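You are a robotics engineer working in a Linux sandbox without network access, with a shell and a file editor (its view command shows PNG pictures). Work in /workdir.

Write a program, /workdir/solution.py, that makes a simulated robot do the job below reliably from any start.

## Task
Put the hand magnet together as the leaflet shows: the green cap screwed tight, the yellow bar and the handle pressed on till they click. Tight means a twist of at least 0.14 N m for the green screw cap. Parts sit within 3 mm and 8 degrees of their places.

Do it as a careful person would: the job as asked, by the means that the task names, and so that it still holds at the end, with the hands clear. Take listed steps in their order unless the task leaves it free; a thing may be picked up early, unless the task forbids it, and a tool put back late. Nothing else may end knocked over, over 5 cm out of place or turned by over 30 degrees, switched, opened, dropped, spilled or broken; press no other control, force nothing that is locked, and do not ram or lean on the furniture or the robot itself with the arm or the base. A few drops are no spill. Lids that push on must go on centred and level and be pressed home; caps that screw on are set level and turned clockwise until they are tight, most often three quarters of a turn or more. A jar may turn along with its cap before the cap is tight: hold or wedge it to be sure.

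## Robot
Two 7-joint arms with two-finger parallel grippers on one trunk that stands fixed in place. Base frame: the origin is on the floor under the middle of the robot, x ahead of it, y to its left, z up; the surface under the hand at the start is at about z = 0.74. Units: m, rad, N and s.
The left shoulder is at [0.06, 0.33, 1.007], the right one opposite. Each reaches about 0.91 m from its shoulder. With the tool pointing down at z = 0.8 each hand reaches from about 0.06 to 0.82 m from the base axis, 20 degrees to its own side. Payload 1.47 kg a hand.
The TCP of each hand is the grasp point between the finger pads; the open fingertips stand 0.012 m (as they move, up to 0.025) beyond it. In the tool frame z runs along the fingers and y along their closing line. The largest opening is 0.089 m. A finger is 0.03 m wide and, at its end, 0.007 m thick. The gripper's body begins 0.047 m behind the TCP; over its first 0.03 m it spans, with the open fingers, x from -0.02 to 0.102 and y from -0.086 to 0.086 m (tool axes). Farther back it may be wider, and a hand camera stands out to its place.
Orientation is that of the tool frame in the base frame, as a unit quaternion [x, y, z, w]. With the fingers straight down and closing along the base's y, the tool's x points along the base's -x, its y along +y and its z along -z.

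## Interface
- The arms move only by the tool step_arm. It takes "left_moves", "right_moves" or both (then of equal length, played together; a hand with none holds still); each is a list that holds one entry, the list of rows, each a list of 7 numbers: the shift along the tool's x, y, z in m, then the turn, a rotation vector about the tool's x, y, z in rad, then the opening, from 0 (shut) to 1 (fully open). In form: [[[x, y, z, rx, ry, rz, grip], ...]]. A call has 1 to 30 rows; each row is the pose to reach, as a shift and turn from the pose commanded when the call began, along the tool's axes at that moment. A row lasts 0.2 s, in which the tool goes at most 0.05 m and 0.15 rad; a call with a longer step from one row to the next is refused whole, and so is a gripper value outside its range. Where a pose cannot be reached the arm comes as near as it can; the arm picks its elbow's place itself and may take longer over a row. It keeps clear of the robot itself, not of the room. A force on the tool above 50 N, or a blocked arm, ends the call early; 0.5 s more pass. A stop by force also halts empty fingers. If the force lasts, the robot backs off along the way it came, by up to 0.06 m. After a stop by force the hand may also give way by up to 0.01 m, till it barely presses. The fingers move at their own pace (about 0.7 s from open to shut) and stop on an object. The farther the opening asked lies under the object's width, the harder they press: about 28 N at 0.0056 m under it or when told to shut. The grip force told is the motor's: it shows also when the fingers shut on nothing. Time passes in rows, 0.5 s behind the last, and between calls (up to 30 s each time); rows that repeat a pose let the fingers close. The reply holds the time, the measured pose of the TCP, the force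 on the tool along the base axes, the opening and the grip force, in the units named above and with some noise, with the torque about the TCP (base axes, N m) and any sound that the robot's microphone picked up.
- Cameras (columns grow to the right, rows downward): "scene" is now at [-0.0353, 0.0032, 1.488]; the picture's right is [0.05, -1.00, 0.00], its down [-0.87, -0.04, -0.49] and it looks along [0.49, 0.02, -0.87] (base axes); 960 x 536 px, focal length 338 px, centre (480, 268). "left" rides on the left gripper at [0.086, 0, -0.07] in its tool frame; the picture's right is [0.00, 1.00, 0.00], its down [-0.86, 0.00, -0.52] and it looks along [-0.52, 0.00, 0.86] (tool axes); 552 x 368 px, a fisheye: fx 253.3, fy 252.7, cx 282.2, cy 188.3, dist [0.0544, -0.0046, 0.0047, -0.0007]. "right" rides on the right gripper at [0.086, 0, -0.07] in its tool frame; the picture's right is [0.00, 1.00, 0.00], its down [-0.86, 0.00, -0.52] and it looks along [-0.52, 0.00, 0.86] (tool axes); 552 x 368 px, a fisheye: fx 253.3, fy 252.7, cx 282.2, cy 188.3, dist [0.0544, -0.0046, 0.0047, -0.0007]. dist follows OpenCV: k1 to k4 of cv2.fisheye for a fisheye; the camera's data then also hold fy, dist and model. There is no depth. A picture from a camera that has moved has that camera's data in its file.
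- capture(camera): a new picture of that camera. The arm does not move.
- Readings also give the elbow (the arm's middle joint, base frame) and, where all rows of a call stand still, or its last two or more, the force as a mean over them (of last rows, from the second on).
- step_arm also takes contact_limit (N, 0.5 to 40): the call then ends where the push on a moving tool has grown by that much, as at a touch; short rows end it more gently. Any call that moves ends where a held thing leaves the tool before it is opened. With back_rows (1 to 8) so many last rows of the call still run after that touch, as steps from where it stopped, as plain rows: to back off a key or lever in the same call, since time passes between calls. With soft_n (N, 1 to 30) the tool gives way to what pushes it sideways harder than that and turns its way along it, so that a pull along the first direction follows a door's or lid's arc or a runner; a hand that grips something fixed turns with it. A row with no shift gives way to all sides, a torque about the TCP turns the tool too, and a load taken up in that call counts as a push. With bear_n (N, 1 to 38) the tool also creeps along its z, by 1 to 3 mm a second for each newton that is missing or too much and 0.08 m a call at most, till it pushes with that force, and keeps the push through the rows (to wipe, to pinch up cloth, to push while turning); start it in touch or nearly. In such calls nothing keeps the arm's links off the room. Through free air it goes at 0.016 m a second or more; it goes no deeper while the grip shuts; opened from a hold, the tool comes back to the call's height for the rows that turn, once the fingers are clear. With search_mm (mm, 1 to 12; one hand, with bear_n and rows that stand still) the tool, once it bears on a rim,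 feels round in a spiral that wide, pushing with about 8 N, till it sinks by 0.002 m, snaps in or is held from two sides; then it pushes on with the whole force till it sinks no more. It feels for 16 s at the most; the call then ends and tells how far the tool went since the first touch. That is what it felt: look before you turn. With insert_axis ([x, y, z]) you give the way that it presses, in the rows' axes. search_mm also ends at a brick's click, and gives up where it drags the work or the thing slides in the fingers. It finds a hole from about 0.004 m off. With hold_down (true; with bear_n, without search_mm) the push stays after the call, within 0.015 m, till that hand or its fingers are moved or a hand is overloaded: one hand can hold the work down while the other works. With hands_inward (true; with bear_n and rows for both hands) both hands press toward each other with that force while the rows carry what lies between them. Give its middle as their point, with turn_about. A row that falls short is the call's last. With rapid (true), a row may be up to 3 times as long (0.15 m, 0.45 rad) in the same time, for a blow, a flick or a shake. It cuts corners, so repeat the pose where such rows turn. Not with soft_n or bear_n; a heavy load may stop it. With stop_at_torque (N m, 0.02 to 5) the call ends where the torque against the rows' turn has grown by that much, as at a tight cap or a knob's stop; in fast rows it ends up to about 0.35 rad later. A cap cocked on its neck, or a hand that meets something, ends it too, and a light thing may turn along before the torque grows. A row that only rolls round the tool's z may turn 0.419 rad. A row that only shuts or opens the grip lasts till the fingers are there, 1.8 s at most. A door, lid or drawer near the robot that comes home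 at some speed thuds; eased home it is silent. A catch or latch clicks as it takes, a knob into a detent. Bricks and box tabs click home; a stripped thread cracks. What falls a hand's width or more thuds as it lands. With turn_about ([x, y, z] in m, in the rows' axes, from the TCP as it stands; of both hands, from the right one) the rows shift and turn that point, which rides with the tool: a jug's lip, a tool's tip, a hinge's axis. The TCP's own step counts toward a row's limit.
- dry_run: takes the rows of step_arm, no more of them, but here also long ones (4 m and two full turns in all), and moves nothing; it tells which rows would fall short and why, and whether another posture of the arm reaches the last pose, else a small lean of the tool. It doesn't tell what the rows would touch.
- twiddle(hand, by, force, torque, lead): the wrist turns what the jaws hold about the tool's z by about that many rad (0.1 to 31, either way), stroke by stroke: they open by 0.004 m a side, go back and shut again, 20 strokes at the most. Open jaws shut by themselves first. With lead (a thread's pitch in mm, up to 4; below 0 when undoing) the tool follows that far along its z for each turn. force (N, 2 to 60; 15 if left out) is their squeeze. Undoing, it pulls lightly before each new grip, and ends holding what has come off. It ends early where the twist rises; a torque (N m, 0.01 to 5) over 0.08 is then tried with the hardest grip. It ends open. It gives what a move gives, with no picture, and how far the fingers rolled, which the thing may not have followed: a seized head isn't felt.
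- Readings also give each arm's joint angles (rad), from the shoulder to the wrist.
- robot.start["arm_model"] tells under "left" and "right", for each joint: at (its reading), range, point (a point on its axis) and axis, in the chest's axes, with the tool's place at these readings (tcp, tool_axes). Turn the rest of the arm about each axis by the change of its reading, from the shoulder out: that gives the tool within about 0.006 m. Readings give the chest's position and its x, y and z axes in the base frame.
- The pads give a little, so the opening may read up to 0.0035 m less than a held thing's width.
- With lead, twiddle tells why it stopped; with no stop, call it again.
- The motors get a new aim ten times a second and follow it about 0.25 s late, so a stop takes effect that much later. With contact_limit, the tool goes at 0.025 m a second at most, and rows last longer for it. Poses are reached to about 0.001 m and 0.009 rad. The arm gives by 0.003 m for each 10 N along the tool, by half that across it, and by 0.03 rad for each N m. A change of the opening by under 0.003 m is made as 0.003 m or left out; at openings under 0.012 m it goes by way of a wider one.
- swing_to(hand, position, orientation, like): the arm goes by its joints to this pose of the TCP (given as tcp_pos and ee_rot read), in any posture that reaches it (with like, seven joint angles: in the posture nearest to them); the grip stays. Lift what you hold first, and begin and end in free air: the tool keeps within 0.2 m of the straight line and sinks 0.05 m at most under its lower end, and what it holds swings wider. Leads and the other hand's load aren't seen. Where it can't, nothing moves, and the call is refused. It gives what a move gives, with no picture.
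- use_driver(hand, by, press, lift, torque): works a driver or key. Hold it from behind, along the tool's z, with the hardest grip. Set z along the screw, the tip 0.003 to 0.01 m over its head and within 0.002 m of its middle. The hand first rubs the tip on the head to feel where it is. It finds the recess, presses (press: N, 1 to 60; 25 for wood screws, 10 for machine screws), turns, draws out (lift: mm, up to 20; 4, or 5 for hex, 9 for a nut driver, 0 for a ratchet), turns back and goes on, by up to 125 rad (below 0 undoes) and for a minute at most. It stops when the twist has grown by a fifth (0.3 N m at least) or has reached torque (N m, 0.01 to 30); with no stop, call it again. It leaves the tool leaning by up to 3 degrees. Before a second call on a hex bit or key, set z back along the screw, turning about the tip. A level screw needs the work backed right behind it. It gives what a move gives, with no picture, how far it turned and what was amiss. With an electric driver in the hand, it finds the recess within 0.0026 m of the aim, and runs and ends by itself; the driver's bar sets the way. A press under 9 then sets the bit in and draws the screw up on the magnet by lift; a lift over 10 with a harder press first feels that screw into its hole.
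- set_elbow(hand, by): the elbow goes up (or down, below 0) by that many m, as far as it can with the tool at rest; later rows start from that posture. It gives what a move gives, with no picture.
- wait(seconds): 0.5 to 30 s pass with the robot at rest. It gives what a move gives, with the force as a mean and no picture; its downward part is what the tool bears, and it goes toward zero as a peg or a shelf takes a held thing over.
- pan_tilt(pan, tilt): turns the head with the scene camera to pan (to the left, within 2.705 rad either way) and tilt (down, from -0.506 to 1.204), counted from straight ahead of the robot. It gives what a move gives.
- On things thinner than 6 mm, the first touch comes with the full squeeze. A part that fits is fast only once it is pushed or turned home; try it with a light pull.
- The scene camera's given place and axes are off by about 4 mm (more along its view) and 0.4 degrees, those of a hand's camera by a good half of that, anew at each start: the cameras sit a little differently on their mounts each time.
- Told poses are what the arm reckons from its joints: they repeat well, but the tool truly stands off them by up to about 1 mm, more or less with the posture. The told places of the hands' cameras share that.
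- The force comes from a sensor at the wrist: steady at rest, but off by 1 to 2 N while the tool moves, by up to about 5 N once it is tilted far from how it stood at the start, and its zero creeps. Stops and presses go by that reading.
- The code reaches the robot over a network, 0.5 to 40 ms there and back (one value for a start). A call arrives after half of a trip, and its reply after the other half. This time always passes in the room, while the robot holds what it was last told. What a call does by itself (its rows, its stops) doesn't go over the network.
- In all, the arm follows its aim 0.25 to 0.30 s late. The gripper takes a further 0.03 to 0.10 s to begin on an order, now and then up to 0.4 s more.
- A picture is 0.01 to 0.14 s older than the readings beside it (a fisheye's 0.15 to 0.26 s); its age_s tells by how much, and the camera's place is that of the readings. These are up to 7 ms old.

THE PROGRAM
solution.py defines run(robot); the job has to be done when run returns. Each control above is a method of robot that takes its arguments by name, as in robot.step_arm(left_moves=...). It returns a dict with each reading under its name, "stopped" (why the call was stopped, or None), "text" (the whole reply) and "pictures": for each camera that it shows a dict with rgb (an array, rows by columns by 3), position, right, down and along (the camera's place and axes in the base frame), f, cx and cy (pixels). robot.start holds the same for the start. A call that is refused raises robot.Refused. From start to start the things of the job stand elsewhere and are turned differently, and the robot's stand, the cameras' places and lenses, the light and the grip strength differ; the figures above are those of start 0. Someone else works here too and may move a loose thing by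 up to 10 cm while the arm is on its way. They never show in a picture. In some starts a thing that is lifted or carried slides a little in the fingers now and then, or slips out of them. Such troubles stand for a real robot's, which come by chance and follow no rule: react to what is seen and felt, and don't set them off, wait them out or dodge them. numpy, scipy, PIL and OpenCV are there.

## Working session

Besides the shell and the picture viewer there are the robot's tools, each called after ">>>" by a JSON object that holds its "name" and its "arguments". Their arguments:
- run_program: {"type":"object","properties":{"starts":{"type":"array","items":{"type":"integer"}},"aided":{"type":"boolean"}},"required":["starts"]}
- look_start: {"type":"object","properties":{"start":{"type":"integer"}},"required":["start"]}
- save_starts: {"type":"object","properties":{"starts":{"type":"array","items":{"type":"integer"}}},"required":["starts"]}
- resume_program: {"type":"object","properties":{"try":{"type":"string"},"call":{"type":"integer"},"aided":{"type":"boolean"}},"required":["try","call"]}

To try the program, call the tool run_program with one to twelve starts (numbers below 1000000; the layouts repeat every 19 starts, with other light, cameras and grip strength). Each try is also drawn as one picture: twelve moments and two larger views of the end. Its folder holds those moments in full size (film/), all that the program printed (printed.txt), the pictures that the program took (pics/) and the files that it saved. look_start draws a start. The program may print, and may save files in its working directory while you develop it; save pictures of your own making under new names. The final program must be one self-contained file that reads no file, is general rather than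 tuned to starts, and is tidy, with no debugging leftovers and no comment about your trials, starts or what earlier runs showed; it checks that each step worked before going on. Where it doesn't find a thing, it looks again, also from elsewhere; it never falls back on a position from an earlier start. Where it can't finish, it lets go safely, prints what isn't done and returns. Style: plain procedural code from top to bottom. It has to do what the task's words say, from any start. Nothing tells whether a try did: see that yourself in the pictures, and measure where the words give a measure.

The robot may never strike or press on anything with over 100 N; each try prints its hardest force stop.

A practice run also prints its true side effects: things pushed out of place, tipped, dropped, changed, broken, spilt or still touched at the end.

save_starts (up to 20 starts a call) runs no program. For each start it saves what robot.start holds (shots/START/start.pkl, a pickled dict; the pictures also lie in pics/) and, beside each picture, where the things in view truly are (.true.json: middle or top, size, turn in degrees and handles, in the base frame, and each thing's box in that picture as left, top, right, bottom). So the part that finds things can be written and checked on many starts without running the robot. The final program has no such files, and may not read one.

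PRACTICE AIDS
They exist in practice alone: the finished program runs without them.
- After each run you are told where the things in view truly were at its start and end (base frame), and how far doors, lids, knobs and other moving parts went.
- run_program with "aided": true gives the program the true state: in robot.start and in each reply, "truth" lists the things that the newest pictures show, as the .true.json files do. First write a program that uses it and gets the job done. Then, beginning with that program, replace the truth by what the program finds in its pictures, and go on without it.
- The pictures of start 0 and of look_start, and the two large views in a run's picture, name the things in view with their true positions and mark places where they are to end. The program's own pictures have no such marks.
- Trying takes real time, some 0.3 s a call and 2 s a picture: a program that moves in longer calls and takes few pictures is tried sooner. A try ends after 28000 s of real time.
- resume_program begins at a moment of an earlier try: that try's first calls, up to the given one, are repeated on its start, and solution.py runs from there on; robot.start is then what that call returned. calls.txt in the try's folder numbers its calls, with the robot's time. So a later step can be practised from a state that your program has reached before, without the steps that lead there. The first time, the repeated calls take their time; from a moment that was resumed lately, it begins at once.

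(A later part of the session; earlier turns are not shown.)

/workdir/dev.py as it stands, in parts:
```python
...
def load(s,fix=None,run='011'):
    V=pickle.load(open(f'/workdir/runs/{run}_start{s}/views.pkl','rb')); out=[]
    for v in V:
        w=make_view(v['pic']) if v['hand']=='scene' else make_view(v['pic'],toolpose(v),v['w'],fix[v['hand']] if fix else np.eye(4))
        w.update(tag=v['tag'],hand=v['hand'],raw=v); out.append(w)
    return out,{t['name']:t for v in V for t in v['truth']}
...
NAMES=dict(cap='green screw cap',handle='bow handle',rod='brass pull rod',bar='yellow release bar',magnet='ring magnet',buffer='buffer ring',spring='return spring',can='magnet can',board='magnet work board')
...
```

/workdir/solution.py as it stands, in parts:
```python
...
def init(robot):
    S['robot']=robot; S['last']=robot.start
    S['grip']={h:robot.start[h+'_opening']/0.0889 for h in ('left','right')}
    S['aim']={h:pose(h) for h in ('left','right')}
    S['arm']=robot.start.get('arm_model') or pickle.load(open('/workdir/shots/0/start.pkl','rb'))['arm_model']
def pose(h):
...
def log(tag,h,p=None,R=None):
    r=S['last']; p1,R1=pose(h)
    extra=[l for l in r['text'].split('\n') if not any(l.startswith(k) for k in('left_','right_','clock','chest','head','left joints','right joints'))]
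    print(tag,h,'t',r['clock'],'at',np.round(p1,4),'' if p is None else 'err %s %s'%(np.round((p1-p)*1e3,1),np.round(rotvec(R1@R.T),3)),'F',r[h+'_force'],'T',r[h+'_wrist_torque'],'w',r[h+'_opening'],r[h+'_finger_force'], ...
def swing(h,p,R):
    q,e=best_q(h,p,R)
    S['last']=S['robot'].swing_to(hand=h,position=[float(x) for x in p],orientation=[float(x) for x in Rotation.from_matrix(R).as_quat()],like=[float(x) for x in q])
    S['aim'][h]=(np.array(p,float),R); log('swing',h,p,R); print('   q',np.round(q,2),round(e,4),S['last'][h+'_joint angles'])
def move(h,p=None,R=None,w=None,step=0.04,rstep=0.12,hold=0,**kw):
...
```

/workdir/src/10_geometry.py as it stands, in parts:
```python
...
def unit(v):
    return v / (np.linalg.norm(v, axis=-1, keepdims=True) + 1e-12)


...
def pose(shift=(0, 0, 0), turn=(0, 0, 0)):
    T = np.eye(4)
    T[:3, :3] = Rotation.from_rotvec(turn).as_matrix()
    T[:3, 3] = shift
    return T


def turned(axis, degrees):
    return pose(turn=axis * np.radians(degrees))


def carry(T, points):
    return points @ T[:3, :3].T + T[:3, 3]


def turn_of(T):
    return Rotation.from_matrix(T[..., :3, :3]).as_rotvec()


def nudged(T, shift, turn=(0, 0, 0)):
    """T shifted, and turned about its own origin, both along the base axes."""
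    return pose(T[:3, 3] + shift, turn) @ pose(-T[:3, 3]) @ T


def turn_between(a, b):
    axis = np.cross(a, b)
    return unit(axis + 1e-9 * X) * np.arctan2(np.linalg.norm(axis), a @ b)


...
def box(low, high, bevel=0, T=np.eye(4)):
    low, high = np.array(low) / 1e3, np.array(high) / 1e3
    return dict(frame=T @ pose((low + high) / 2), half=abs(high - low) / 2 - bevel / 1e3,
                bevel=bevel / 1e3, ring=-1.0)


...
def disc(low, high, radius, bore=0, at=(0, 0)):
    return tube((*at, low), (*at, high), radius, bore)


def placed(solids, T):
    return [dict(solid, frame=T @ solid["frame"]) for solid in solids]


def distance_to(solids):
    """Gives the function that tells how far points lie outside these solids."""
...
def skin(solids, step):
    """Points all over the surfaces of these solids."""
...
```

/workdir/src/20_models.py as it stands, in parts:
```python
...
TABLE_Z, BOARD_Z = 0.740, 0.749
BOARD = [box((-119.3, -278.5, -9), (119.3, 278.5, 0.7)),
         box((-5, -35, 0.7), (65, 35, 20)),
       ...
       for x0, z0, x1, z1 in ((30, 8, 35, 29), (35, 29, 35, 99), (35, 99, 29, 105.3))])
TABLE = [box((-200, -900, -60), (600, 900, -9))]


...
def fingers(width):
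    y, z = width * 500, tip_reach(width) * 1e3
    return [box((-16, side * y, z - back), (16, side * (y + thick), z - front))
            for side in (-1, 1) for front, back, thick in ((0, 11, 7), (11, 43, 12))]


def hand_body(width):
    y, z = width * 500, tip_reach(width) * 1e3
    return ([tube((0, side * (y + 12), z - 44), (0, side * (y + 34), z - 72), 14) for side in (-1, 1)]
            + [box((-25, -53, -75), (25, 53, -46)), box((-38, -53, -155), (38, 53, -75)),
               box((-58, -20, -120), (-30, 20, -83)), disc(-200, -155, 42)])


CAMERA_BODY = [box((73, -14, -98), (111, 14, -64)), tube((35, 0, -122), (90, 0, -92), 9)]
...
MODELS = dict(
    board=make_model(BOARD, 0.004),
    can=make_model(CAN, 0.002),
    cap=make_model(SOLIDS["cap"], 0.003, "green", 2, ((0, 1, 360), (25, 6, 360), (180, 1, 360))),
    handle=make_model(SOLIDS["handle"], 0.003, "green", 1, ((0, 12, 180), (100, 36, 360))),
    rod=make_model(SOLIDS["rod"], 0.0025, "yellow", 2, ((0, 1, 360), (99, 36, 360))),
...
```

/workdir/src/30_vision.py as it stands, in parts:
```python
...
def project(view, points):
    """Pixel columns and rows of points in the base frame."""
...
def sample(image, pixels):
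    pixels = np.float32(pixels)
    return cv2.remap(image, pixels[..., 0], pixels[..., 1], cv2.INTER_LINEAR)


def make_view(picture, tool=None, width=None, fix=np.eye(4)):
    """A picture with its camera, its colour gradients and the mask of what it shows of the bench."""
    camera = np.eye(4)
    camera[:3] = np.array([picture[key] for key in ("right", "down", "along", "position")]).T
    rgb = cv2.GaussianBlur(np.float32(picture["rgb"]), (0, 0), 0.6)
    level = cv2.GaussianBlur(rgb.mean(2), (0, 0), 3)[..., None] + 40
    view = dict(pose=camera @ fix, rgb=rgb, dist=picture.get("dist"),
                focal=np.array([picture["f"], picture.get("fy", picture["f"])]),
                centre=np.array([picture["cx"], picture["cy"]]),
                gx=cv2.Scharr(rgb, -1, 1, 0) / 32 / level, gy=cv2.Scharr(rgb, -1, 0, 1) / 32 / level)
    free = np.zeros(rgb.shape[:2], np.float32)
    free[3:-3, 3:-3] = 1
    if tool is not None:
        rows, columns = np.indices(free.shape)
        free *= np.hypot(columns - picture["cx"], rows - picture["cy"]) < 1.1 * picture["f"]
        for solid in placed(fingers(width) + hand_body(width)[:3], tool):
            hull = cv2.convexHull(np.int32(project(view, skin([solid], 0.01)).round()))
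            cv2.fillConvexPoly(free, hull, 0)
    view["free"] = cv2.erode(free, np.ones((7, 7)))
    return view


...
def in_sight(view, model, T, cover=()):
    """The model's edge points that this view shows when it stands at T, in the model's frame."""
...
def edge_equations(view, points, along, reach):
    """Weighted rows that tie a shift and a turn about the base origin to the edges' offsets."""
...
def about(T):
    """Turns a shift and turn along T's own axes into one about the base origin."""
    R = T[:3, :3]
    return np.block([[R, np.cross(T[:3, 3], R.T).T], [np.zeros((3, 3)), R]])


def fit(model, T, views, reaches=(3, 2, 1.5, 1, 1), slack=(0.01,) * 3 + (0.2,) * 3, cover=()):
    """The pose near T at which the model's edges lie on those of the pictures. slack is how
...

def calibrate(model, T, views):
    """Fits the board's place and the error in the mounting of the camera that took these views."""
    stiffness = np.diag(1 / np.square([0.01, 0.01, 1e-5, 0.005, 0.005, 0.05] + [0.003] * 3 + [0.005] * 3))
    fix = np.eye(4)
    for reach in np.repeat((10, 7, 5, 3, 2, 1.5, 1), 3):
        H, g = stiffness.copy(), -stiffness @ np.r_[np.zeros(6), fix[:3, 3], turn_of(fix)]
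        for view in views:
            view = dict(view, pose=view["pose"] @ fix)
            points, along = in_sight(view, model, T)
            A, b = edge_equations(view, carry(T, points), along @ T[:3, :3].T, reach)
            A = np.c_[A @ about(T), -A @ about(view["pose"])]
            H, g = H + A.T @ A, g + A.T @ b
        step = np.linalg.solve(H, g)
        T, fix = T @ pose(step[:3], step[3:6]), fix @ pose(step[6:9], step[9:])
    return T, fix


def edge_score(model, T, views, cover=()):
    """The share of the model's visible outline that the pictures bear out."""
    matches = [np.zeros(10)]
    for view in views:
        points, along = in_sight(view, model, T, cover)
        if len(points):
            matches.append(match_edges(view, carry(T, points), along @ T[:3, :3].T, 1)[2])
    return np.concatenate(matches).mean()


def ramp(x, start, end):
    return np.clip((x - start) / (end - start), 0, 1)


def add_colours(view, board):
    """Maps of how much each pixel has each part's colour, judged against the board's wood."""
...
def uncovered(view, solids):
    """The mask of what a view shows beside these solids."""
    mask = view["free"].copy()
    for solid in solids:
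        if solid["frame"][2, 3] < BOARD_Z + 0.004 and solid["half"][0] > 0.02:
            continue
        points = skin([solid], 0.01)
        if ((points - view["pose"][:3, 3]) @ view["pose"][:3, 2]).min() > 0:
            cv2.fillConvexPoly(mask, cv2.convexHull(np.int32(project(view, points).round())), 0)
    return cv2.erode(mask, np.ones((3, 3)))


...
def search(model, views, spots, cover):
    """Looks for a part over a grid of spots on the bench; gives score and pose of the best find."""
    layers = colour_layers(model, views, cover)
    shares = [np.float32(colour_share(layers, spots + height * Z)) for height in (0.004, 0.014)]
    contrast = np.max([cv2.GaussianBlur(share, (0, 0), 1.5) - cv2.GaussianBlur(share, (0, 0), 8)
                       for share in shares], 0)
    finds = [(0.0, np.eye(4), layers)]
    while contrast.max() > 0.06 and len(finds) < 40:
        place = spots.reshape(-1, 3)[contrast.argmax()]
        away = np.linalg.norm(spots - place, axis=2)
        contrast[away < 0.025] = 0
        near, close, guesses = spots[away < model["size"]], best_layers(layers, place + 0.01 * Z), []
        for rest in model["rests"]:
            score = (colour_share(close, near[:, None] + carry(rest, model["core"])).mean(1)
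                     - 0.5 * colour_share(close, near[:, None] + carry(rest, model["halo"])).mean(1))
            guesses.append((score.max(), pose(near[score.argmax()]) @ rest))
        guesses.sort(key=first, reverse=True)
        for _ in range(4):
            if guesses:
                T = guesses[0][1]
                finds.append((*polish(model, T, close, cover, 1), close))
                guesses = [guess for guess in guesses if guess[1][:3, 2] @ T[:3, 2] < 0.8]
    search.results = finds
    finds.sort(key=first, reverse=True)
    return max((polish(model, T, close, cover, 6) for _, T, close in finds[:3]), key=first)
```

```bash
cd /workdir && python3 - <<'E'
s=open('src/30_vision.py').read()
a=s.index("def calibrate("); b=s.index("def edge_score(")
s=s[:a]+'''def calibrate(board, views, pivot):
    """Fits the board's pose and the error in a camera's mounting to views taken while the
    hand turned about the upright through the pivot."""
    stiffness = np.diag(1 / np.square([0.01, 0.01, 1e-5, 0.003, 0.003, 0.05] + [0.003] * 3 + [0.005] * 3))
    fix = np.eye(4)
    for reach in np.repeat((10, 7, 5, 3, 2, 1.5, 1), 3):
        H, g = stiffness.copy(), -stiffness @ np.r_[np.zeros(6), fix[:3, 3], turn_of(fix)]
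        for view in views:
            view = dict(view, pose=view["pose"] @ fix)
            points, along = in_sight(view, MODELS["board"], board)
            A, b = edge_equations(view, carry(board, points), along @ board[:3, :3].T, reach)
            A = np.c_[A @ about(pose(pivot)), -A @ about(view["pose"])]
            H, g = H + A.T @ A, g + A.T @ b
        step = np.linalg.solve(H, g)
        board, fix = pose(pivot + step[:3], step[3:6]) @ pose(-pivot) @ board, fix @ pose(step[6:9], step[9:])
    return board, fix


'''+s[b:]
# masks: the cover passed to uncovered() no longer holds the flat things
s=s.replace('''        if solid["frame"][2, 3] < BOARD_Z + 0.004 and solid["half"][0] > 0.02:
            continue
        points = skin([solid], 0.01)
        if ((points - view["pose"][:3, 3]) @ view["pose"][:3, 2]).min() > 0:''','''        if solid.get("ground"):
            continue
        points = skin([solid], 0.01)
        if ((points - view["pose"][:3, 3]) @ view["pose"][:3, 2]).min() > 0:''')
s=s.replace("    search.results = finds\n","")
s+='''def grid(xs, ys, z):
    return np.stack(np.meshgrid(xs, ys, [z]), -1)[:, :, 0]


def board_in(view):
    """The pose of the work board in a picture of the whole bench: a patch of wood of its size."""
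    spots = grid(np.arange(0.1, 1.0, 0.005), np.arange(-0.7, 0.7, 0.005), BOARD_Z)
    rgb = sample(view["rgb"], project(view, spots)) + 4
    warmth = np.log(rgb[..., 0] / rgb[..., 2])
    wood, finds = np.float32(ramp(warmth - np.percentile(warmth, 40), 0.15, 0.35)), []
    patch = grid(*[np.arange(-70, 71) * 0.005] * 2, 0)
    for heading in range(-30, 31, 2):
        beyond = (abs(carry(turned(Z, -heading), patch)) - BOARD[0]["half"])[..., :2].max(2)
        inner, rim = beyond < 0, abs(beyond - 0.015) < 0.015
        match = cv2.filter2D(wood, -1, inner / inner.sum() - rim / rim.sum())
        finds.append((match.max(), pose(spots.reshape(-1, 3)[match.argmax()]) @ turned(Z, heading)))
    return fit(MODELS["board"], max(finds, key=first)[1], [view], slack=(0.01, 0.01, 1e-6, 1e-6, 1e-6, 0.05))


'''
open('src/30_vision.py','w').write(s)
s=open('src/20_models.py').read()
a=s.index('BOARD = ['); b=s.index('CAN = ')
s=s[:a]+'''TABLE = [dict(box((-200, -900, -60), (600, 900, -9)), ground=True)]
BOARD = [dict(solid, ground=True) for solid in (box((-119.3, -278.5, -9), (119.3, 278.5, 0.7)),
                                                box((34, 104, 0.7), (86, 156, 7)),
                                                disc(0, 3, 27, at=(-30, -200)))]
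BOARD += [box((-5, -35, 0.7), (65, 35, 20))] + [
    disc(0, height, 3.5, at=at) for at, height in
    (((-10, 210), 10), ((-50, 130), 7), ((-60, 50), 16), ((-60, -60), 8), ((60, -120), 14))]
CAN_SEAT = pose((0.03, 0, 0.0015))
LEAFLETS = [box((0, -900, 0), (150, 500, 285), T=pose((0.135, 0, -0.009)) @ turned(Y, 15))]
TRUNK = [box((-150, -270, 0), (110, 270, 1080))]
'''+s[b:]
s=s.replace("TABLE = [box((-200, -900, -60), (600, 900, -9))]\n","")
open('src/20_models.py','w').write(s)
E
cat > src/40_motion.py <<'E'
# ---------------------------------------------------------------- arms

FULL_OPENING = 0.0889
DOWN = turned(Y, 180)
EASY_JOINTS = np.array([0.5, -0.3, 0, 2.1, 0, 1.2, 0])
JOINT_WEIGHTS = np.array([0.3, 0.3, 1, 0.1, 0.3, 0.3, 0.02])

link = {}    # the robot and its last reply
hands = {}   # by side: the arm's model, the pose and opening last asked for, and the corrections
where = {}   # the poses of the things that have been found
fitted = []  # the parts that are on or in the can


def arm_poses(side, joints):
    """For rows of joint angles: the tool's poses, the joints' axes and points on these."""
    model = hands[side]["model"]
    T, axes, anchors = np.tile(hands[side]["chest"], (len(joints), 1, 1)), [], []
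    for angles, at, axis, point in zip(joints.T, model["at"], model["axis"], model["point"]):
        step = np.tile(np.eye(4), (len(joints), 1, 1))
        step[:, :3, :3] = Rotation.from_rotvec(np.outer(angles - at, unit(np.array(axis)))).as_matrix()
        step[:, :3, 3] = point - step[:, :3, :3] @ point
        T = T @ step
        axes.append(T[:, :3, :3] @ axis)
        anchors.append(T[:, :3, :3] @ point + T[:, :3, 3])
    return T @ frame(*model["tool_axes"], model["tcp"]), np.stack(axes, 1), np.stack(anchors, 1)


def reach_for(side, goals, joints):
    """Joint angles for each goal, found from these, and how awkward they are (huge if out of reach)."""
    low, high = np.array(hands[side]["model"]["range"]).T
    for count in range(45):
        tools, axes, anchors = arm_poses(side, joints)
        error = np.c_[goals[:, :3, 3] - tools[:, :3, 3],
                      0.3 * turn_of(goals[:, :3, :3] @ tools[:, :3, :3].transpose(0, 2, 1))]
        J = np.concatenate([np.cross(axes, tools[:, None, :3, 3] - anchors), 0.3 * axes], 2)
        cramp = np.maximum(low + 0.45 - joints, 0) - np.maximum(joints - high + 0.45, 0)
        ease = (cramp - 0.3 * JOINT_WEIGHTS * (joints - EASY_JOINTS)) * (np.arange(7) < 6) * (count < 38)
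        wanted = error[..., None] - J.transpose(0, 2, 1) @ ease[..., None]
        step = (J @ np.linalg.solve(J.transpose(0, 2, 1) @ J + 1e-4 * np.eye(6), wanted))[..., 0] + ease
        joints = joints + step / np.maximum(1, abs(step).max(1, keepdims=True) / 0.4)
        joints[:, :6] = np.clip(joints[:, :6], low[:6] + 0.05, high[:6] - 0.05)
        joints[:, 6] = (joints[:, 6] + np.pi) % (2 * np.pi) - np.pi
    return joints, (np.square(joints - EASY_JOINTS) @ JOINT_WEIGHTS + 30 * np.square(cramp).sum(1)
                    + 1e3 * (np.linalg.norm(error, axis=1) > 0.002))


def postures(side, goals):
    """The easiest joint angles for each goal, and how awkward they are."""
    seeds = [[*EASY_JOINTS[:4], *wrist, 0] for wrist in ((0, 1.2), (1.3, 1), (-1.3, 1), (0, -0.6))]
    joints, cost = reach_for(side, np.repeat(goals, 4, 0), np.tile(seeds, (len(goals), 1)))
    best = 4 * np.arange(len(goals)) + cost.reshape(-1, 4).argmin(1)
    return joints[best], cost[best]


def wound_back(side, T, span):
    """T rolled about its z so that the wrist has room for a clockwise roll by span."""
    joints = postures(side, [T])[0][0]
    return T @ pose(turn=Z * (joints[6] * hands[side]["sign"] - span / 2))


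def bench(*left_out):
    """The solids of the table and of all that is known to be on it."""
    return placed(TABLE, where["board"]) + [solid for name, T in where.items() if name not in left_out
                                            for solid in placed(MODELS[name]["solids"], T)]


def obstacles(*left_out):
    return bench(*left_out) + placed(LEAFLETS, where["board"]) + TRUNK if "board" in where else TRUNK


def arm_clearance(side, joints, distance):
    """For rows of joint angles, how far forearm and wrist stay from the obstacles."""
    tools, _, anchors = arm_poses(side, joints)
    ends = np.stack([anchors[:, 3], anchors[:, 5], tools[:, :3, 3] - 0.25 * tools[:, :3, 2]], 1)
    share = np.linspace(0, 1, 10)[:, None, None, None]
    return distance(ends[:, :2] * share + ends[:, 1:] * (1 - share)).min((0, 2)) - 0.06


def hand_skin(width):
    return np.r_[skin(fingers(width), 0.008), skin(hand_body(width) + CAMERA_BODY, 0.02)]


def command(name, **arguments):
    link["reply"] = getattr(link["robot"], name)(**arguments)
    return link["reply"]


def reading(side, key):
    return np.array(link["reply"][f"{side}_{key}"])


def told_tool(side):
    return pose(reading(side, "tcp_pos"), Rotation.from_quat(reading(side, "ee_rot")).as_rotvec())


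def tool(side):
    """The tool's pose, corrected by what its camera last saw of the board."""
    return hands[side]["drift"] @ told_tool(side)


def send(side, steps, **options):
    """Plays rows of shift and turn; tells whether they ran to their end."""
    hand = hands[side]
    rows = [[*map(float, step), min(1.0, hand["width"] / FULL_OPENING)] for step in steps]
    stopped = command("step_arm", **{f"{side}_moves": [rows]}, **options)["stopped"]
    hand["aim"] = hand["aim"] @ pose(rows[-1][:3], rows[-1][3:6])
    if stopped or "bear_n" in options or not alike(hand["aim"], told_tool(side), 0.003, 2):
        hand["aim"] = told_tool(side)
    return not stopped


def glide(side, T, pace=0.03, **options):
    """Moves the tool straight to T, by pace metres a row; tells whether it got there."""
    way = np.linalg.inv(hands[side]["drift"] @ hands[side]["aim"]) @ T
    count = int(min(30, 1 + max(np.linalg.norm(way[:3, 3]) / pace, np.linalg.norm(turn_of(way)) / 0.13)))
    steps = np.outer(np.arange(1, count + 1) / count, np.r_[way[:3, 3], turn_of(way)])
    return send(side, steps, **options) and alike(tool(side), T, 0.005, 3)


def set_fingers(side, width):
    hands[side]["width"] = width
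    send(side, np.zeros((2, 6)))


def travel(side, goal, joints=None, load=np.zeros((0, 3))):
    """Takes the tool, and the points of its load, up over everything, across and down to the goal."""
    points, distance = np.r_[hand_skin(reading(side, "opening")), load], distance_to(obstacles())
    top = max([BOARD_Z + 0.07] + [carry(T, MODELS[name]["skin"])[:, 2].max() for name, T in where.items()])
    seeds = np.array([reading(side, "joint angles"), postures(side, [goal])[0][0] if joints is None else joints])
    routes = []
    for level in top + np.array([0.03, 0.06, 0.1, 0.15]) + 0.1 * ("rod" not in where and not len(load)):
        ends = np.array([nudged(T, Z * max(0, level - carry(T, points)[:, 2].min())) for T in (tool(side), goal)])
        (begin, end), cost = reach_for(side, ends, seeds)
        for bend in (0, 0.3, 0.6):
            middle = (begin + end) / 2 * (1 - bend) + EASY_JOINTS * bend
            path = np.r_[np.linspace(begin, middle, 12), np.linspace(middle, end, 12)]
            gap = min(distance(np.array([carry(T, points) for T in arm_poses(side, path)[0]])).min(),
                      arm_clearance(side, path, distance).min())
            routes.append((min(gap, 0.02) - (cost.max() > 500), ends, [middle, end] if bend else [end]))
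    _, ends, stops = max(routes, key=first)
    if not alike(ends[0], tool(side), 0.005, 3) and not glide(side, ends[0]) and link["reply"]["stopped"]:
        return False
    for joints in stops:
        T = np.linalg.inv(hands[side]["drift"]) @ ends[1] if joints is stops[-1] else arm_poses(side, joints[None])[0][0]
        command("swing_to", hand=side, position=T[:3, 3].tolist(), like=joints.tolist(),
                orientation=Rotation.from_matrix(T[:3, :3]).as_quat().tolist())
        hands[side]["aim"] = T if alike(T, told_tool(side), 0.003, 2) else told_tool(side)
        if link["reply"]["stopped"]:
            return False
    return alike(ends[1], goal, 0.001, 1) or glide(side, goal)


def park(side):
    sign = hands[side]["sign"]
    goal = pose((0.22, 0.55 * sign, 1.02)) @ turned(Z, 90 * sign) @ DOWN
    if not alike(tool(side), goal, 0.03, 10):
        travel(side, goal)


def make_way(side):
    park("left" if side == "right" else "right")


E
python3 - <<'E'
s=open('/workdir/src/10_geometry.py').read()
s=s.replace('''def turned(axis''','''def frame(x, y, z, origin):
    return np.r_[np.array([x, y, z, origin]).T, [[0, 0, 0, 1]]]


def turned(axis''')
s=s.replace('''def turn_between(''','''def alike(T, U, metres, degrees):
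    way = np.linalg.inv(T) @ U
    return np.linalg.norm(way[:3, 3]) < metres and np.linalg.norm(turn_of(way)) < np.radians(degrees)


def turn_between(''')
open('/workdir/src/10_geometry.py','w').write(s)
s=open('/workdir/src/30_vision.py').read()
s=s.replace('''    camera = np.eye(4)
    camera[:3] = np.array([picture[key] for key in ("right", "down", "along", "position")]).T
''','''    camera = frame(*(picture[key] for key in ("right", "down", "along", "position")))
    camera = pose(camera[:3, 3], turn_of(camera))
''')
open('/workdir/src/30_vision.py','w').write(s)
E
cat > src/50_looking.py <<'E'
# ---------------------------------------------------------------- looking

def take_picture(side):
    command("wait", seconds=0.5)
    picture = link["robot"].capture(camera=side)["pictures"][side]
    return picture, told_tool(side), float(reading(side, "opening"))


def registered(side, shot, cover=()):
    """The view of a hand's picture, set right by the board in it; corrects the tool's pose too."""
    view, board = make_view(*shot, hands[side]["fix"]), where["board"]
    seen = fit(MODELS["board"], board, [view], (4, 3, 2, 1.5, 1), (0.001,) * 3 + (0.003,) * 3, cover)
    hands[side]["drift"] = board @ np.linalg.inv(seen)
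    view["pose"] = hands[side]["drift"] @ view["pose"]
    add_colours(view, board)
    return view


def look(side):
    return registered(side, take_picture(side), bench("board")[1:])


def turn_and_look(side, spot):
    """Four pictures, a quarter turn apart, from over a spot on the bench."""
    make_way(side)
    set_fingers(side, 0.02)
    T = wound_back(side, pose((*spot[:2], 0.97 if "handle" in fitted else 0.93)) @ DOWN, 1.5 * np.pi)
    if not travel(side, T):
        return []
    shots = [take_picture(side)]
    for quarter in (90, 180, 270):
        glide(side, T @ turned(Z, quarter))
        shots.append(take_picture(side))
    return shots


def find_board():
    for side in hands:
        park(side)
    for pan, tilt in ((0, 1.0), (0.3, 0.85), (-0.3, 0.85), (0, 1.2)):
        command("pan_tilt", pan=pan, tilt=tilt)
        view = make_view(link["robot"].capture(camera="scene")["pictures"]["scene"])
        board = board_in(view)
        if edge_score(MODELS["board"], board, [view]) > 0.35:
            return board
    raise RuntimeError("the work board is not in sight")


def survey_board():
    """Finds board and can, calibrates both hands' cameras on them, and gives the views taken."""
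    where["board"] = find_board()
    views = []
    for side, hand in hands.items():
        hand["drift"] = np.eye(4)
        shots = turn_and_look(side, carry(where["board"], np.array([-0.05, 0.15 * hand["sign"], 0])))
        board, hand["fix"] = calibrate(where["board"], [make_view(*shot) for shot in shots], tool(side)[:3, 3])
        if not views:
            where["board"] = pose((*board[:2, 3], BOARD_Z), turn_of(board) * Z)
        views += [registered(side, shot) for shot in shots]
    where["can"] = fit(MODELS["can"], where["board"] @ CAN_SEAT, views, slack=UPRIGHT, cover=bench("can"))
    return views


UPRIGHT = (0.003, 0.003, 1e-6, 1e-6, 1e-6, 1e-6)
LOOSE = ("cap", "handle", "rod", "bar", "magnet", "buffer", "spring")


def start_up(robot):
    link.update(robot=robot, reply=robot.start)
    where.clear()
    fitted.clear()
    for side, sign in (("left", 1), ("right", -1)):
        hands[side] = dict(model=robot.start["arm_model"][side], sign=sign, aim=told_tool(side),
                           chest=frame(*robot.start["chest axes"], robot.start["chest position"]),
                           width=float(reading(side, "opening")), fix=np.eye(4), drift=np.eye(4))


E
cat > main_collect.py <<'E'
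def run(robot):
    import pickle
    start_up(robot)
    out=[]; real=take_picture
    def spy(side):
        s=real(side); out.append((side,*s)); return s
    globals()['take_picture']=spy
    survey_board()
    for side in hands: park(side)
    pickle.dump(dict(shots=out,board=where['board'],can=where['can'],fix={h:hands[h]['fix'] for h in hands},scene=robot.capture(camera='scene')['pictures']['scene']),open('survey.pkl','wb'))
E
cat src/*.py main_collect.py > solution.py
cat > t12.py <<'E'
from dev import *
for s in range(10):
    V,T=load(s); t=time.time(); B=board_in(V[0]); print(s,(B[:2,3]-T[NAMES['board']]['centre'][:2])*1e3,np.degrees(turn_of(B)[2]).round(2),'%.2f'%edge_score(MODELS['board'],B,[V[0]]),'%.1fs'%(time.time()-t))
st=pickle.load(open('shots/0/start.pkl','rb'))
import types; start_up(types.SimpleNamespace(start=st))
for h in hands:
    print(arm_poses(h,reading(h,'joint angles')[None])[0][0]-told_tool(h))
    T=wound_back(h,pose([.4,.15*hands[h]['sign'],.93])@DOWN,4.7); t=time.time(); print(postures(h,[T,T@turned(Z,90),T@turned(Z,270)]),time.time()-t)
E
python3 t12.py
```

```text
0 [12.72  0.08] -0.42 0.81 0.1s
1 [-0.12  2.91] -0.06 0.80 0.1s
2 [9.99 4.42] 0.77 0.62 0.1s
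3 [-4.55  1.45] 0.5 0.65 0.1s
4 [1.48 5.32] -0.22 0.76 0.1s
5 [ 6.77 -1.65] -0.19 0.72 0.1s
6 [1.19 4.92] -0.09 0.81 0.1s
7 [-0.7  -4.92] 0.22 0.65 0.1s
8 [-0.64  7.53] -0.18 0.77 0.1s
9 [-1.12 -2.47] -0.05 0.78 0.1s
[[ 0.  0. -0. -0.]
 [ 0. -0.  0. -0.]
 [ 0.  0.  0. -0.]
 [ 0.  0.  0.  0.]]
(array([[ 0.49, -0.24, -0.  ,  2.4 , -0.  ,  0.98,  2.35],
       [ 0.49, -0.24, -0.  ,  2.4 , -0.  ,  0.98,  0.78],
       [ 0.49, -0.24, -0.  ,  2.4 , -0.  ,  0.98, -2.36]]), array([0.14, 0.04, 0.14])) 0.015575647354125977
[[ 0. -0.  0. -0.]
 [-0. -0.  0.  0.]
 [-0.  0.  0.  0.]
 [ 0.  0.  0.  0.]]
(array([[ 0.49, -0.24, -0.  ,  2.4 , -0.  ,  0.98, -2.35],
       [ 0.49, -0.24, -0.  ,  2.4 , -0.  ,  0.98, -0.78],
       [ 0.49, -0.24, -0.  ,  2.4 , -0.  ,  0.98,  2.36]]), array([0.14, 0.04, 0.14])) 0.015465259552001953
```

>>> {"name": "run_program", "arguments": {"starts": [0,4,13], "aided": true}}

```text
start 0: the program ran to its end; ended at 61 s after 37 calls; force stops 0; side effects: none; picture: runs/012_start0/film.png
truly, at the start (base frame, m): brass pull rod middle [0.381, -0.059, 0.801], turned 48.0 degrees; ring magnet middle [0.27, 0.191, 0.746], turned -127.0 degrees; buffer ring middle [0.343, 0.323, 0.753], turned -99.0 degrees; return spring middle [0.397, 0.21, 0.765], turned -88.0 degrees; green screw cap middle [0.467, -0.111, 0.757], turned 12.0 degrees; yellow release bar middle [0.313, -0.111, 0.757], turned -170.0 degrees; bow handle middle [0.382, -0.213, 0.764], turned -139.0 degrees; magnet can middle [0.44, 0.08, 0.782], turned -90.0 degrees; magnet work board middle [0.41, 0.08, 0.754], turned -90.0 degrees; bright steel tab middle [0.575, -0.381, 0.764], turned -90.0 degrees; black plastic sleeve middle [0.575, -0.417, 0.761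], turned -90.0 degrees; black plastic sleeve middle [0.625, -0.399, 0.761], turned -90.0 degrees; rusty reject tab middle [0.575, -0.453, 0.764], turned -90.0 degrees; bright steel tab middle [0.625, -0.435, 0.764], turned -90.0 degrees; hand magnet leaflet middle [0.712, 0.159, 0.873], turned -100.0 degrees
truly, at the end (base frame, m): brass pull rod middle [0.381, -0.059, 0.801], turned 48.0 degrees; ring magnet middle [0.27, 0.191, 0.746], turned -127.0 degrees; buffer ring middle [0.343, 0.323, 0.753], turned -99.0 degrees; return spring middle [0.397, 0.21, 0.765], turned -88.0 degrees; green screw cap middle [0.467, -0.111, 0.757], turned 12.0 degrees; yellow release bar middle [0.313, -0.111, 0.757], turned -170.0 degrees; bow handle middle [0.382, -0.213, 0.764], turned -139.0 degrees; bright steel tab middle [0.575, -0.489, 0.764], turned -90.0 degrees; rusty reject tab middle [0.575, -0.453, 0.764], turned -90.0 degrees

start 4: the program ran to its end; ended at 59 s after 37 calls; force stops 0; side effects: none; picture: runs/012_start4/film.png
truly, at the start (base frame, m): brass pull rod middle [0.464, -0.089, 0.801], turned 161.0 degrees; ring magnet middle [0.386, 0.029, 0.754], turned -62.0 degrees; buffer ring middle [0.355, 0.213, 0.744], turned 175.0 degrees; return spring middle [0.519, -0.059, 0.765], turned 54.0 degrees; green screw cap middle [0.569, -0.176, 0.757], turned -117.0 degrees; yellow release bar middle [0.375, -0.127, 0.748], turned 87.0 degrees; bow handle middle [0.489, 0.14, 0.77], turned 89.0 degrees; magnet can middle [0.54, 0.03, 0.782], turned -90.0 degrees; magnet work board middle [0.51, 0.03, 0.754], turned -90.0 degrees; hand magnet leaflet middle [0.771, 0.106, 0.873], turned -92.0 degrees
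truly, at the end (base frame, m): brass pull rod middle [0.464, -0.089, 0.801], turned 161.0 degrees; ring magnet middle [0.386, 0.029, 0.754], turned -62.0 degrees; buffer ring middle [0.355, 0.213, 0.744], turned 175.0 degrees; return spring middle [0.519, -0.059, 0.765], turned 54.0 degrees; green screw cap middle [0.569, -0.176, 0.757], turned -117.0 degrees; yellow release bar middle [0.375, -0.127, 0.748], turned 87.0 degrees; bow handle middle [0.489, 0.14, 0.77], turned 89.0 degrees

start 13: the program ran to its end; ended at 59 s after 37 calls; force stops 0; side effects: none; picture: runs/012_start13/film.png
truly, at the start (base frame, m): brass pull rod middle [0.441, 0.184, 0.801], turned -70.0 degrees; ring magnet middle [0.461, 0.281, 0.755], turned 88.0 degrees; buffer ring middle [0.469, -0.079, 0.753], turned 177.0 degrees; return spring middle [0.41, 0.261, 0.765], turned 169.0 degrees; green screw cap middle [0.571, -0.2, 0.757], turned 54.0 degrees; yellow release bar middle [0.419, -0.116, 0.757], turned -117.0 degrees; bow handle middle [0.578, -0.053, 0.773], turned 148.0 degrees; magnet can middle [0.54, 0.03, 0.782], turned -90.0 degrees; magnet work board middle [0.51, 0.03, 0.754], turned -90.0 degrees; hand magnet leaflet middle [0.791, -0.027, 0.873], turned -93.0 degrees; bright steel tab middle [0.675, -0.431, 0.764], turned -90.0 degrees
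truly, at the end (base frame, m): brass pull rod middle [0.441, 0.184, 0.801], turned -70.0 degrees; ring magnet middle [0.461, 0.281, 0.755], turned 88.0 degrees; buffer ring middle [0.469, -0.079, 0.753], turned 177.0 degrees; return spring middle [0.41, 0.261, 0.765], turned 169.0 degrees; green screw cap middle [0.571, -0.2, 0.757], turned 54.0 degrees; yellow release bar middle [0.419, -0.116, 0.757], turned -117.0 degrees; bow handle middle [0.578, -0.053, 0.773], turned 148.0 degrees
```

```bash
cd /workdir && ls && wc -l src/*.py && cat src/10_geometry.py src/20_models.py
```

```text
dev.py
fix.pkl
geo.py
layouts.py
lib0.py
lib1.py
m0.png
m1.png
m2.png
main0.py
main_collect.py
mont.py
ortho.py
pics
poses.pkl
runs
shape.py
shots
show.py
solution.py
src
start0
t1.py
t10.py
t11.py
t12.py
t2.py
t3.py
t4.py
t5.py
t6.py
t7.py
t8.py
t9.py
v.png
  141 src/10_geometry.py
   78 src/20_models.py
  259 src/30_vision.py
  163 src/40_motion.py
   77 src/50_looking.py
  718 total
"""Puts the hand magnet together: rod, magnet, buffer, spring, cap, bar, handle."""
import cv2
import numpy as np
from scipy.spatial.transform import Rotation

X, Y, Z = np.eye(3)


# ---------------------------------------------------------------- poses (4 x 4 matrices)

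def unit(v):
    return v / (np.linalg.norm(v, axis=-1, keepdims=True) + 1e-12)


def first(items):
    return items[0]


def pose(shift=(0, 0, 0), turn=(0, 0, 0)):
    T = np.eye(4)
    T[:3, :3] = Rotation.from_rotvec(turn).as_matrix()
    T[:3, 3] = shift
    return T


def frame(x, y, z, origin):
    return np.r_[np.array([x, y, z, origin]).T, [[0, 0, 0, 1]]]


def turned(axis, degrees):
    return pose(turn=axis * np.radians(degrees))


def carry(T, points):
    return points @ T[:3, :3].T + T[:3, 3]


def turn_of(T):
    return Rotation.from_matrix(T[..., :3, :3]).as_rotvec()


def nudged(T, shift, turn=(0, 0, 0)):
    """T shifted, and turned about its own origin, both along the base axes."""
    return pose(T[:3, 3] + shift, turn) @ pose(-T[:3, 3]) @ T


def alike(T, U, metres, degrees):
    way = np.linalg.inv(T) @ U
    return np.linalg.norm(way[:3, 3]) < metres and np.linalg.norm(turn_of(way)) < np.radians(degrees)


def turn_between(a, b):
    axis = np.cross(a, b)
    return unit(axis + 1e-9 * X) * np.arctan2(np.linalg.norm(axis), a @ b)


# ---------------------------------------------------------------- solids, in mm

def box(low, high, bevel=0, T=np.eye(4)):
    low, high = np.array(low) / 1e3, np.array(high) / 1e3
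    return dict(frame=T @ pose((low + high) / 2), half=abs(high - low) / 2 - bevel / 1e3,
                bevel=bevel / 1e3, ring=-1.0)


def tube(start, end, radius, bore=0):
    start, end = np.array(start) / 1e3, np.array(end) / 1e3
    ring = (radius + bore) / 2e3 if bore else 0.0
    return dict(frame=pose((start + end) / 2, turn_between(Z, unit(end - start))),
                half=np.array([radius / 1e3 - ring, 1.0, np.linalg.norm(end - start) / 2]),
                bevel=0.0, ring=ring)


def disc(low, high, radius, bore=0, at=(0, 0)):
    return tube((*at, low), (*at, high), radius, bore)


def placed(solids, T):
    return [dict(solid, frame=T @ solid["frame"]) for solid in solids]


def distance_to(solids):
    """Gives the function that tells how far points lie outside these solids."""
    inverse = np.linalg.inv([solid["frame"] for solid in solids]).astype(np.float32)
    axes, origin = inverse[:, :3, :3].transpose(1, 0, 2), inverse[:, :3, 3].T[..., None]
    half, bevel, ring = (np.float32([solid[key] for solid in solids]).T[..., None]
                         for key in ("half", "bevel", "ring"))

    def distance(points):
        q = abs(axes @ points.reshape(-1, 3).T.astype(np.float32) + origin)
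        q[0] = np.where(ring < 0, q[0], abs(np.sqrt(q[0] ** 2 + q[1] ** 2) - ring))
        q -= half
        outside = np.sqrt((np.maximum(q, 0) ** 2).sum(0)) + np.minimum(q.max(0), 0)
        return (outside - bevel).min(0).reshape(points.shape[:-1])

    return distance


def spread(half, step):
    count = max(1, round(2 * half / step))
    return (np.arange(count) + 0.5) / count * 2 * half - half


def outline(solids, step):
    """Rows of point, direction and radius: sharp edges (radius 0) and the axes of round sides."""
    rows = []
    for solid in solids:
        half, ring, own = solid["half"], solid["ring"], []
        if ring < 0:
            for along, u, v in ((X, Y, Z), (Y, Z, X), (Z, X, Y)):
                own += [[*(s * along + half * (i * u + j * v)), *along, radius]
                        for s in spread(half @ along, step) for i in (-1, 1) for j in (-1, 1)
                        for radius in {solid["bevel"], -solid["bevel"]}]
        else:
            for radius in (ring + half[0], ring - half[0])[:1 + (ring > 0)]:
                own += [[radius * np.cos(a), radius * np.sin(a), z, -np.sin(a), np.cos(a), 0, 0]
                        for a in spread(np.pi, step / radius) for z in (-half[2], half[2])]
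            own += [[0, 0, z, 0, 0, 1, side * (ring + half[0])]
                    for z in spread(half[2], step) for side in (-1, 1)]
        own = np.array(own)
        rows.append(np.c_[carry(solid["frame"], own[:, :3]),
                          own[:, 3:6] @ solid["frame"][:3, :3].T, own[:, 6]])
    return np.vstack(rows)


def skin(solids, step):
    """Points all over the surfaces of these solids."""
    points = []
    for solid in solids:
        half = solid["half"] + solid["bevel"]
        if solid["ring"] >= 0:
            half = half * X + solid["ring"] * (X + Y) + half[0] * Y + half * Z
        ticks = [np.linspace(-h, h, int(2 * h / step) + 2) for h in half]
        grid = np.stack(np.meshgrid(*ticks), -1).reshape(-1, 3)
        grid = grid[(abs(grid) > half - 1e-6).any(1)]
        if solid["ring"] >= 0:
            grid[:, :2] = unit(grid[:, :2]) * abs(grid[:, :2]).max(1, keepdims=True)
            grid = grid[np.hypot(*grid[:, :2].T) >= solid["ring"] - solid["half"][0]]
        points.append(carry(solid["frame"], grid))
    return np.vstack(points)


# ---------------------------------------------------------------- the things of the job

TABLE_Z, BOARD_Z = 0.740, 0.749
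TABLE = [dict(box((-200, -900, -60), (600, 900, -9)), ground=True)]
BOARD = [dict(solid, ground=True) for solid in (box((-119.3, -278.5, -9), (119.3, 278.5, 0.7)),
                                                box((34, 104, 0.7), (86, 156, 7)),
                                                disc(0, 3, 27, at=(-30, -200)))]
BOARD += [box((-5, -35, 0.7), (65, 35, 20))] + [
    disc(0, height, 3.5, at=at) for at, height in
    (((-10, 210), 10), ((-50, 130), 7), ((-60, 50), 16), ((-60, -60), 8), ((60, -120), 14))]
CAN_SEAT = pose((0.03, 0, 0.0015))
LEAFLETS = [box((0, -900, 0), (150, 500, 285), T=pose((0.135, 0, -0.009)) @ turned(Y, 15))]
TRUNK = [box((-150, -270, 0), (110, 270, 1080))]
CAN = [disc(0, 62, 23, 20.6)]
SOLIDS = dict(
    rod=[disc(0, 3.6, 19), disc(3.6, 103, 3.75)],
    magnet=[disc(0.7, 11.7, 19, 4.9)],
    buffer=[disc(0.7, 8.9, 14, 4.5)],
    spring=[disc(0.4, 33, 7.7, 5.8)],
    cap=[disc(1.2, 15.8, 26.3, 4.5), disc(0.6, 1.2, 29.6, 25)],
    bar=[box((-20.6, -8.3, 10.3), (20.6, 8.3, 20), bevel=3.5), disc(0.7, 10.3, 7.7, 5)],
    handle=[tube((-26, 0, 105.3), (26, 0, 105.3), 8.7), disc(0.6, 11.2, 30.3, 27.5)]
    + [tube((side * x0, 0, z0), (side * x1, 0, z1), 1.5) for side in (-1, 1)
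       for x0, z0, x1, z1 in ((30, 8, 35, 29), (35, 29, 35, 99), (35, 99, 29, 105.3))])


def tip_reach(width):
    """How far the fingertips stand beyond the TCP at this opening."""
    return np.interp(width, (0, .022, .036, .0486, .062, .076, .0889),
                     (.0248, .0251, .0245, .0232, .0205, .0168, .0124))


def fingers(width):
    y, z = width * 500, tip_reach(width) * 1e3
    return [box((-16, side * y, z - back), (16, side * (y + thick), z - front))
            for side in (-1, 1) for front, back, thick in ((0, 11, 7), (11, 43, 12))]


def hand_body(width):
    y, z = width * 500, tip_reach(width) * 1e3
    return ([tube((0, side * (y + 12), z - 44), (0, side * (y + 34), z - 72), 14) for side in (-1, 1)]
            + [box((-25, -53, -75), (25, 53, -46)), box((-38, -53, -155), (38, 53, -75)),
               box((-58, -20, -120), (-30, 20, -83)), disc(-200, -155, 42)])


CAMERA_BODY = [box((73, -14, -98), (111, 14, -64)), tube((35, 0, -122), (90, 0, -92), 9)]


def make_model(solids, step, colour=None, tinted=1, rests=()):
    """A thing's solids with its outline and skin. The first `tinted` solids have its colour;
    rests lists how it may lie, as (lean in degrees, count of headings, their span)."""
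    model = dict(solids=solids, edges=outline(solids, step), skin=skin(solids, 2 * step), colour=colour)
    if colour:
        points = skin(solids[:tinted], 0.002)
        middle = points.mean(0)
        cloud = np.random.default_rng(0).uniform(points.min(0) - 0.012, points.max(0) + 0.012, (20000, 3))
        gap = distance_to(solids[:tinted])(cloud)
        model.update(size=min(0.04,np.linalg.norm(points - middle, axis=1).max()), tint=0.3 if colour in ('light','grey') else 0.7, middle=middle, core=cloud[gap < 0][:40], halo=cloud[abs(gap - 0.01) < 0.002][:30], rests=[])
        for lean, count, span in rests:
            for heading in np.arange(count) * span / count:
                T = turned(Z, heading) @ turned(X, lean) @ pose(-middle)
                model["rests"].append(pose(-Z * carry(T, model["skin"])[:, 2].min()) @ T)
    return model


RING_RESTS = ((0, 1, 360), (30, 6, 360), (90, 6, 180))
MODELS = dict(
    board=make_model(BOARD, 0.004),
    can=make_model(CAN, 0.002),
    cap=make_model(SOLIDS["cap"], 0.003, "green", 2, ((0, 1, 360), (25, 6, 360), (180, 1, 360))),
    handle=make_model(SOLIDS["handle"], 0.003, "green", 1, ((0, 12, 180), (100, 36, 360))),
    rod=make_model(SOLIDS["rod"], 0.0025, "yellow", 2, ((0, 1, 360), (99, 36, 360))),
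    bar=make_model(SOLIDS["bar"], 0.0015, "yellow", 2, ((0, 12, 180), (90, 24, 360), (180, 12, 180))),
    magnet=make_model(SOLIDS["magnet"], 0.002, "dark", 1, RING_RESTS),
    buffer=make_model(SOLIDS["buffer"], 0.002, "light", 1, RING_RESTS),
    spring=make_model(SOLIDS["spring"], 0.0015, "grey", 1, ((0, 1, 360), (90, 12, 180))))
```

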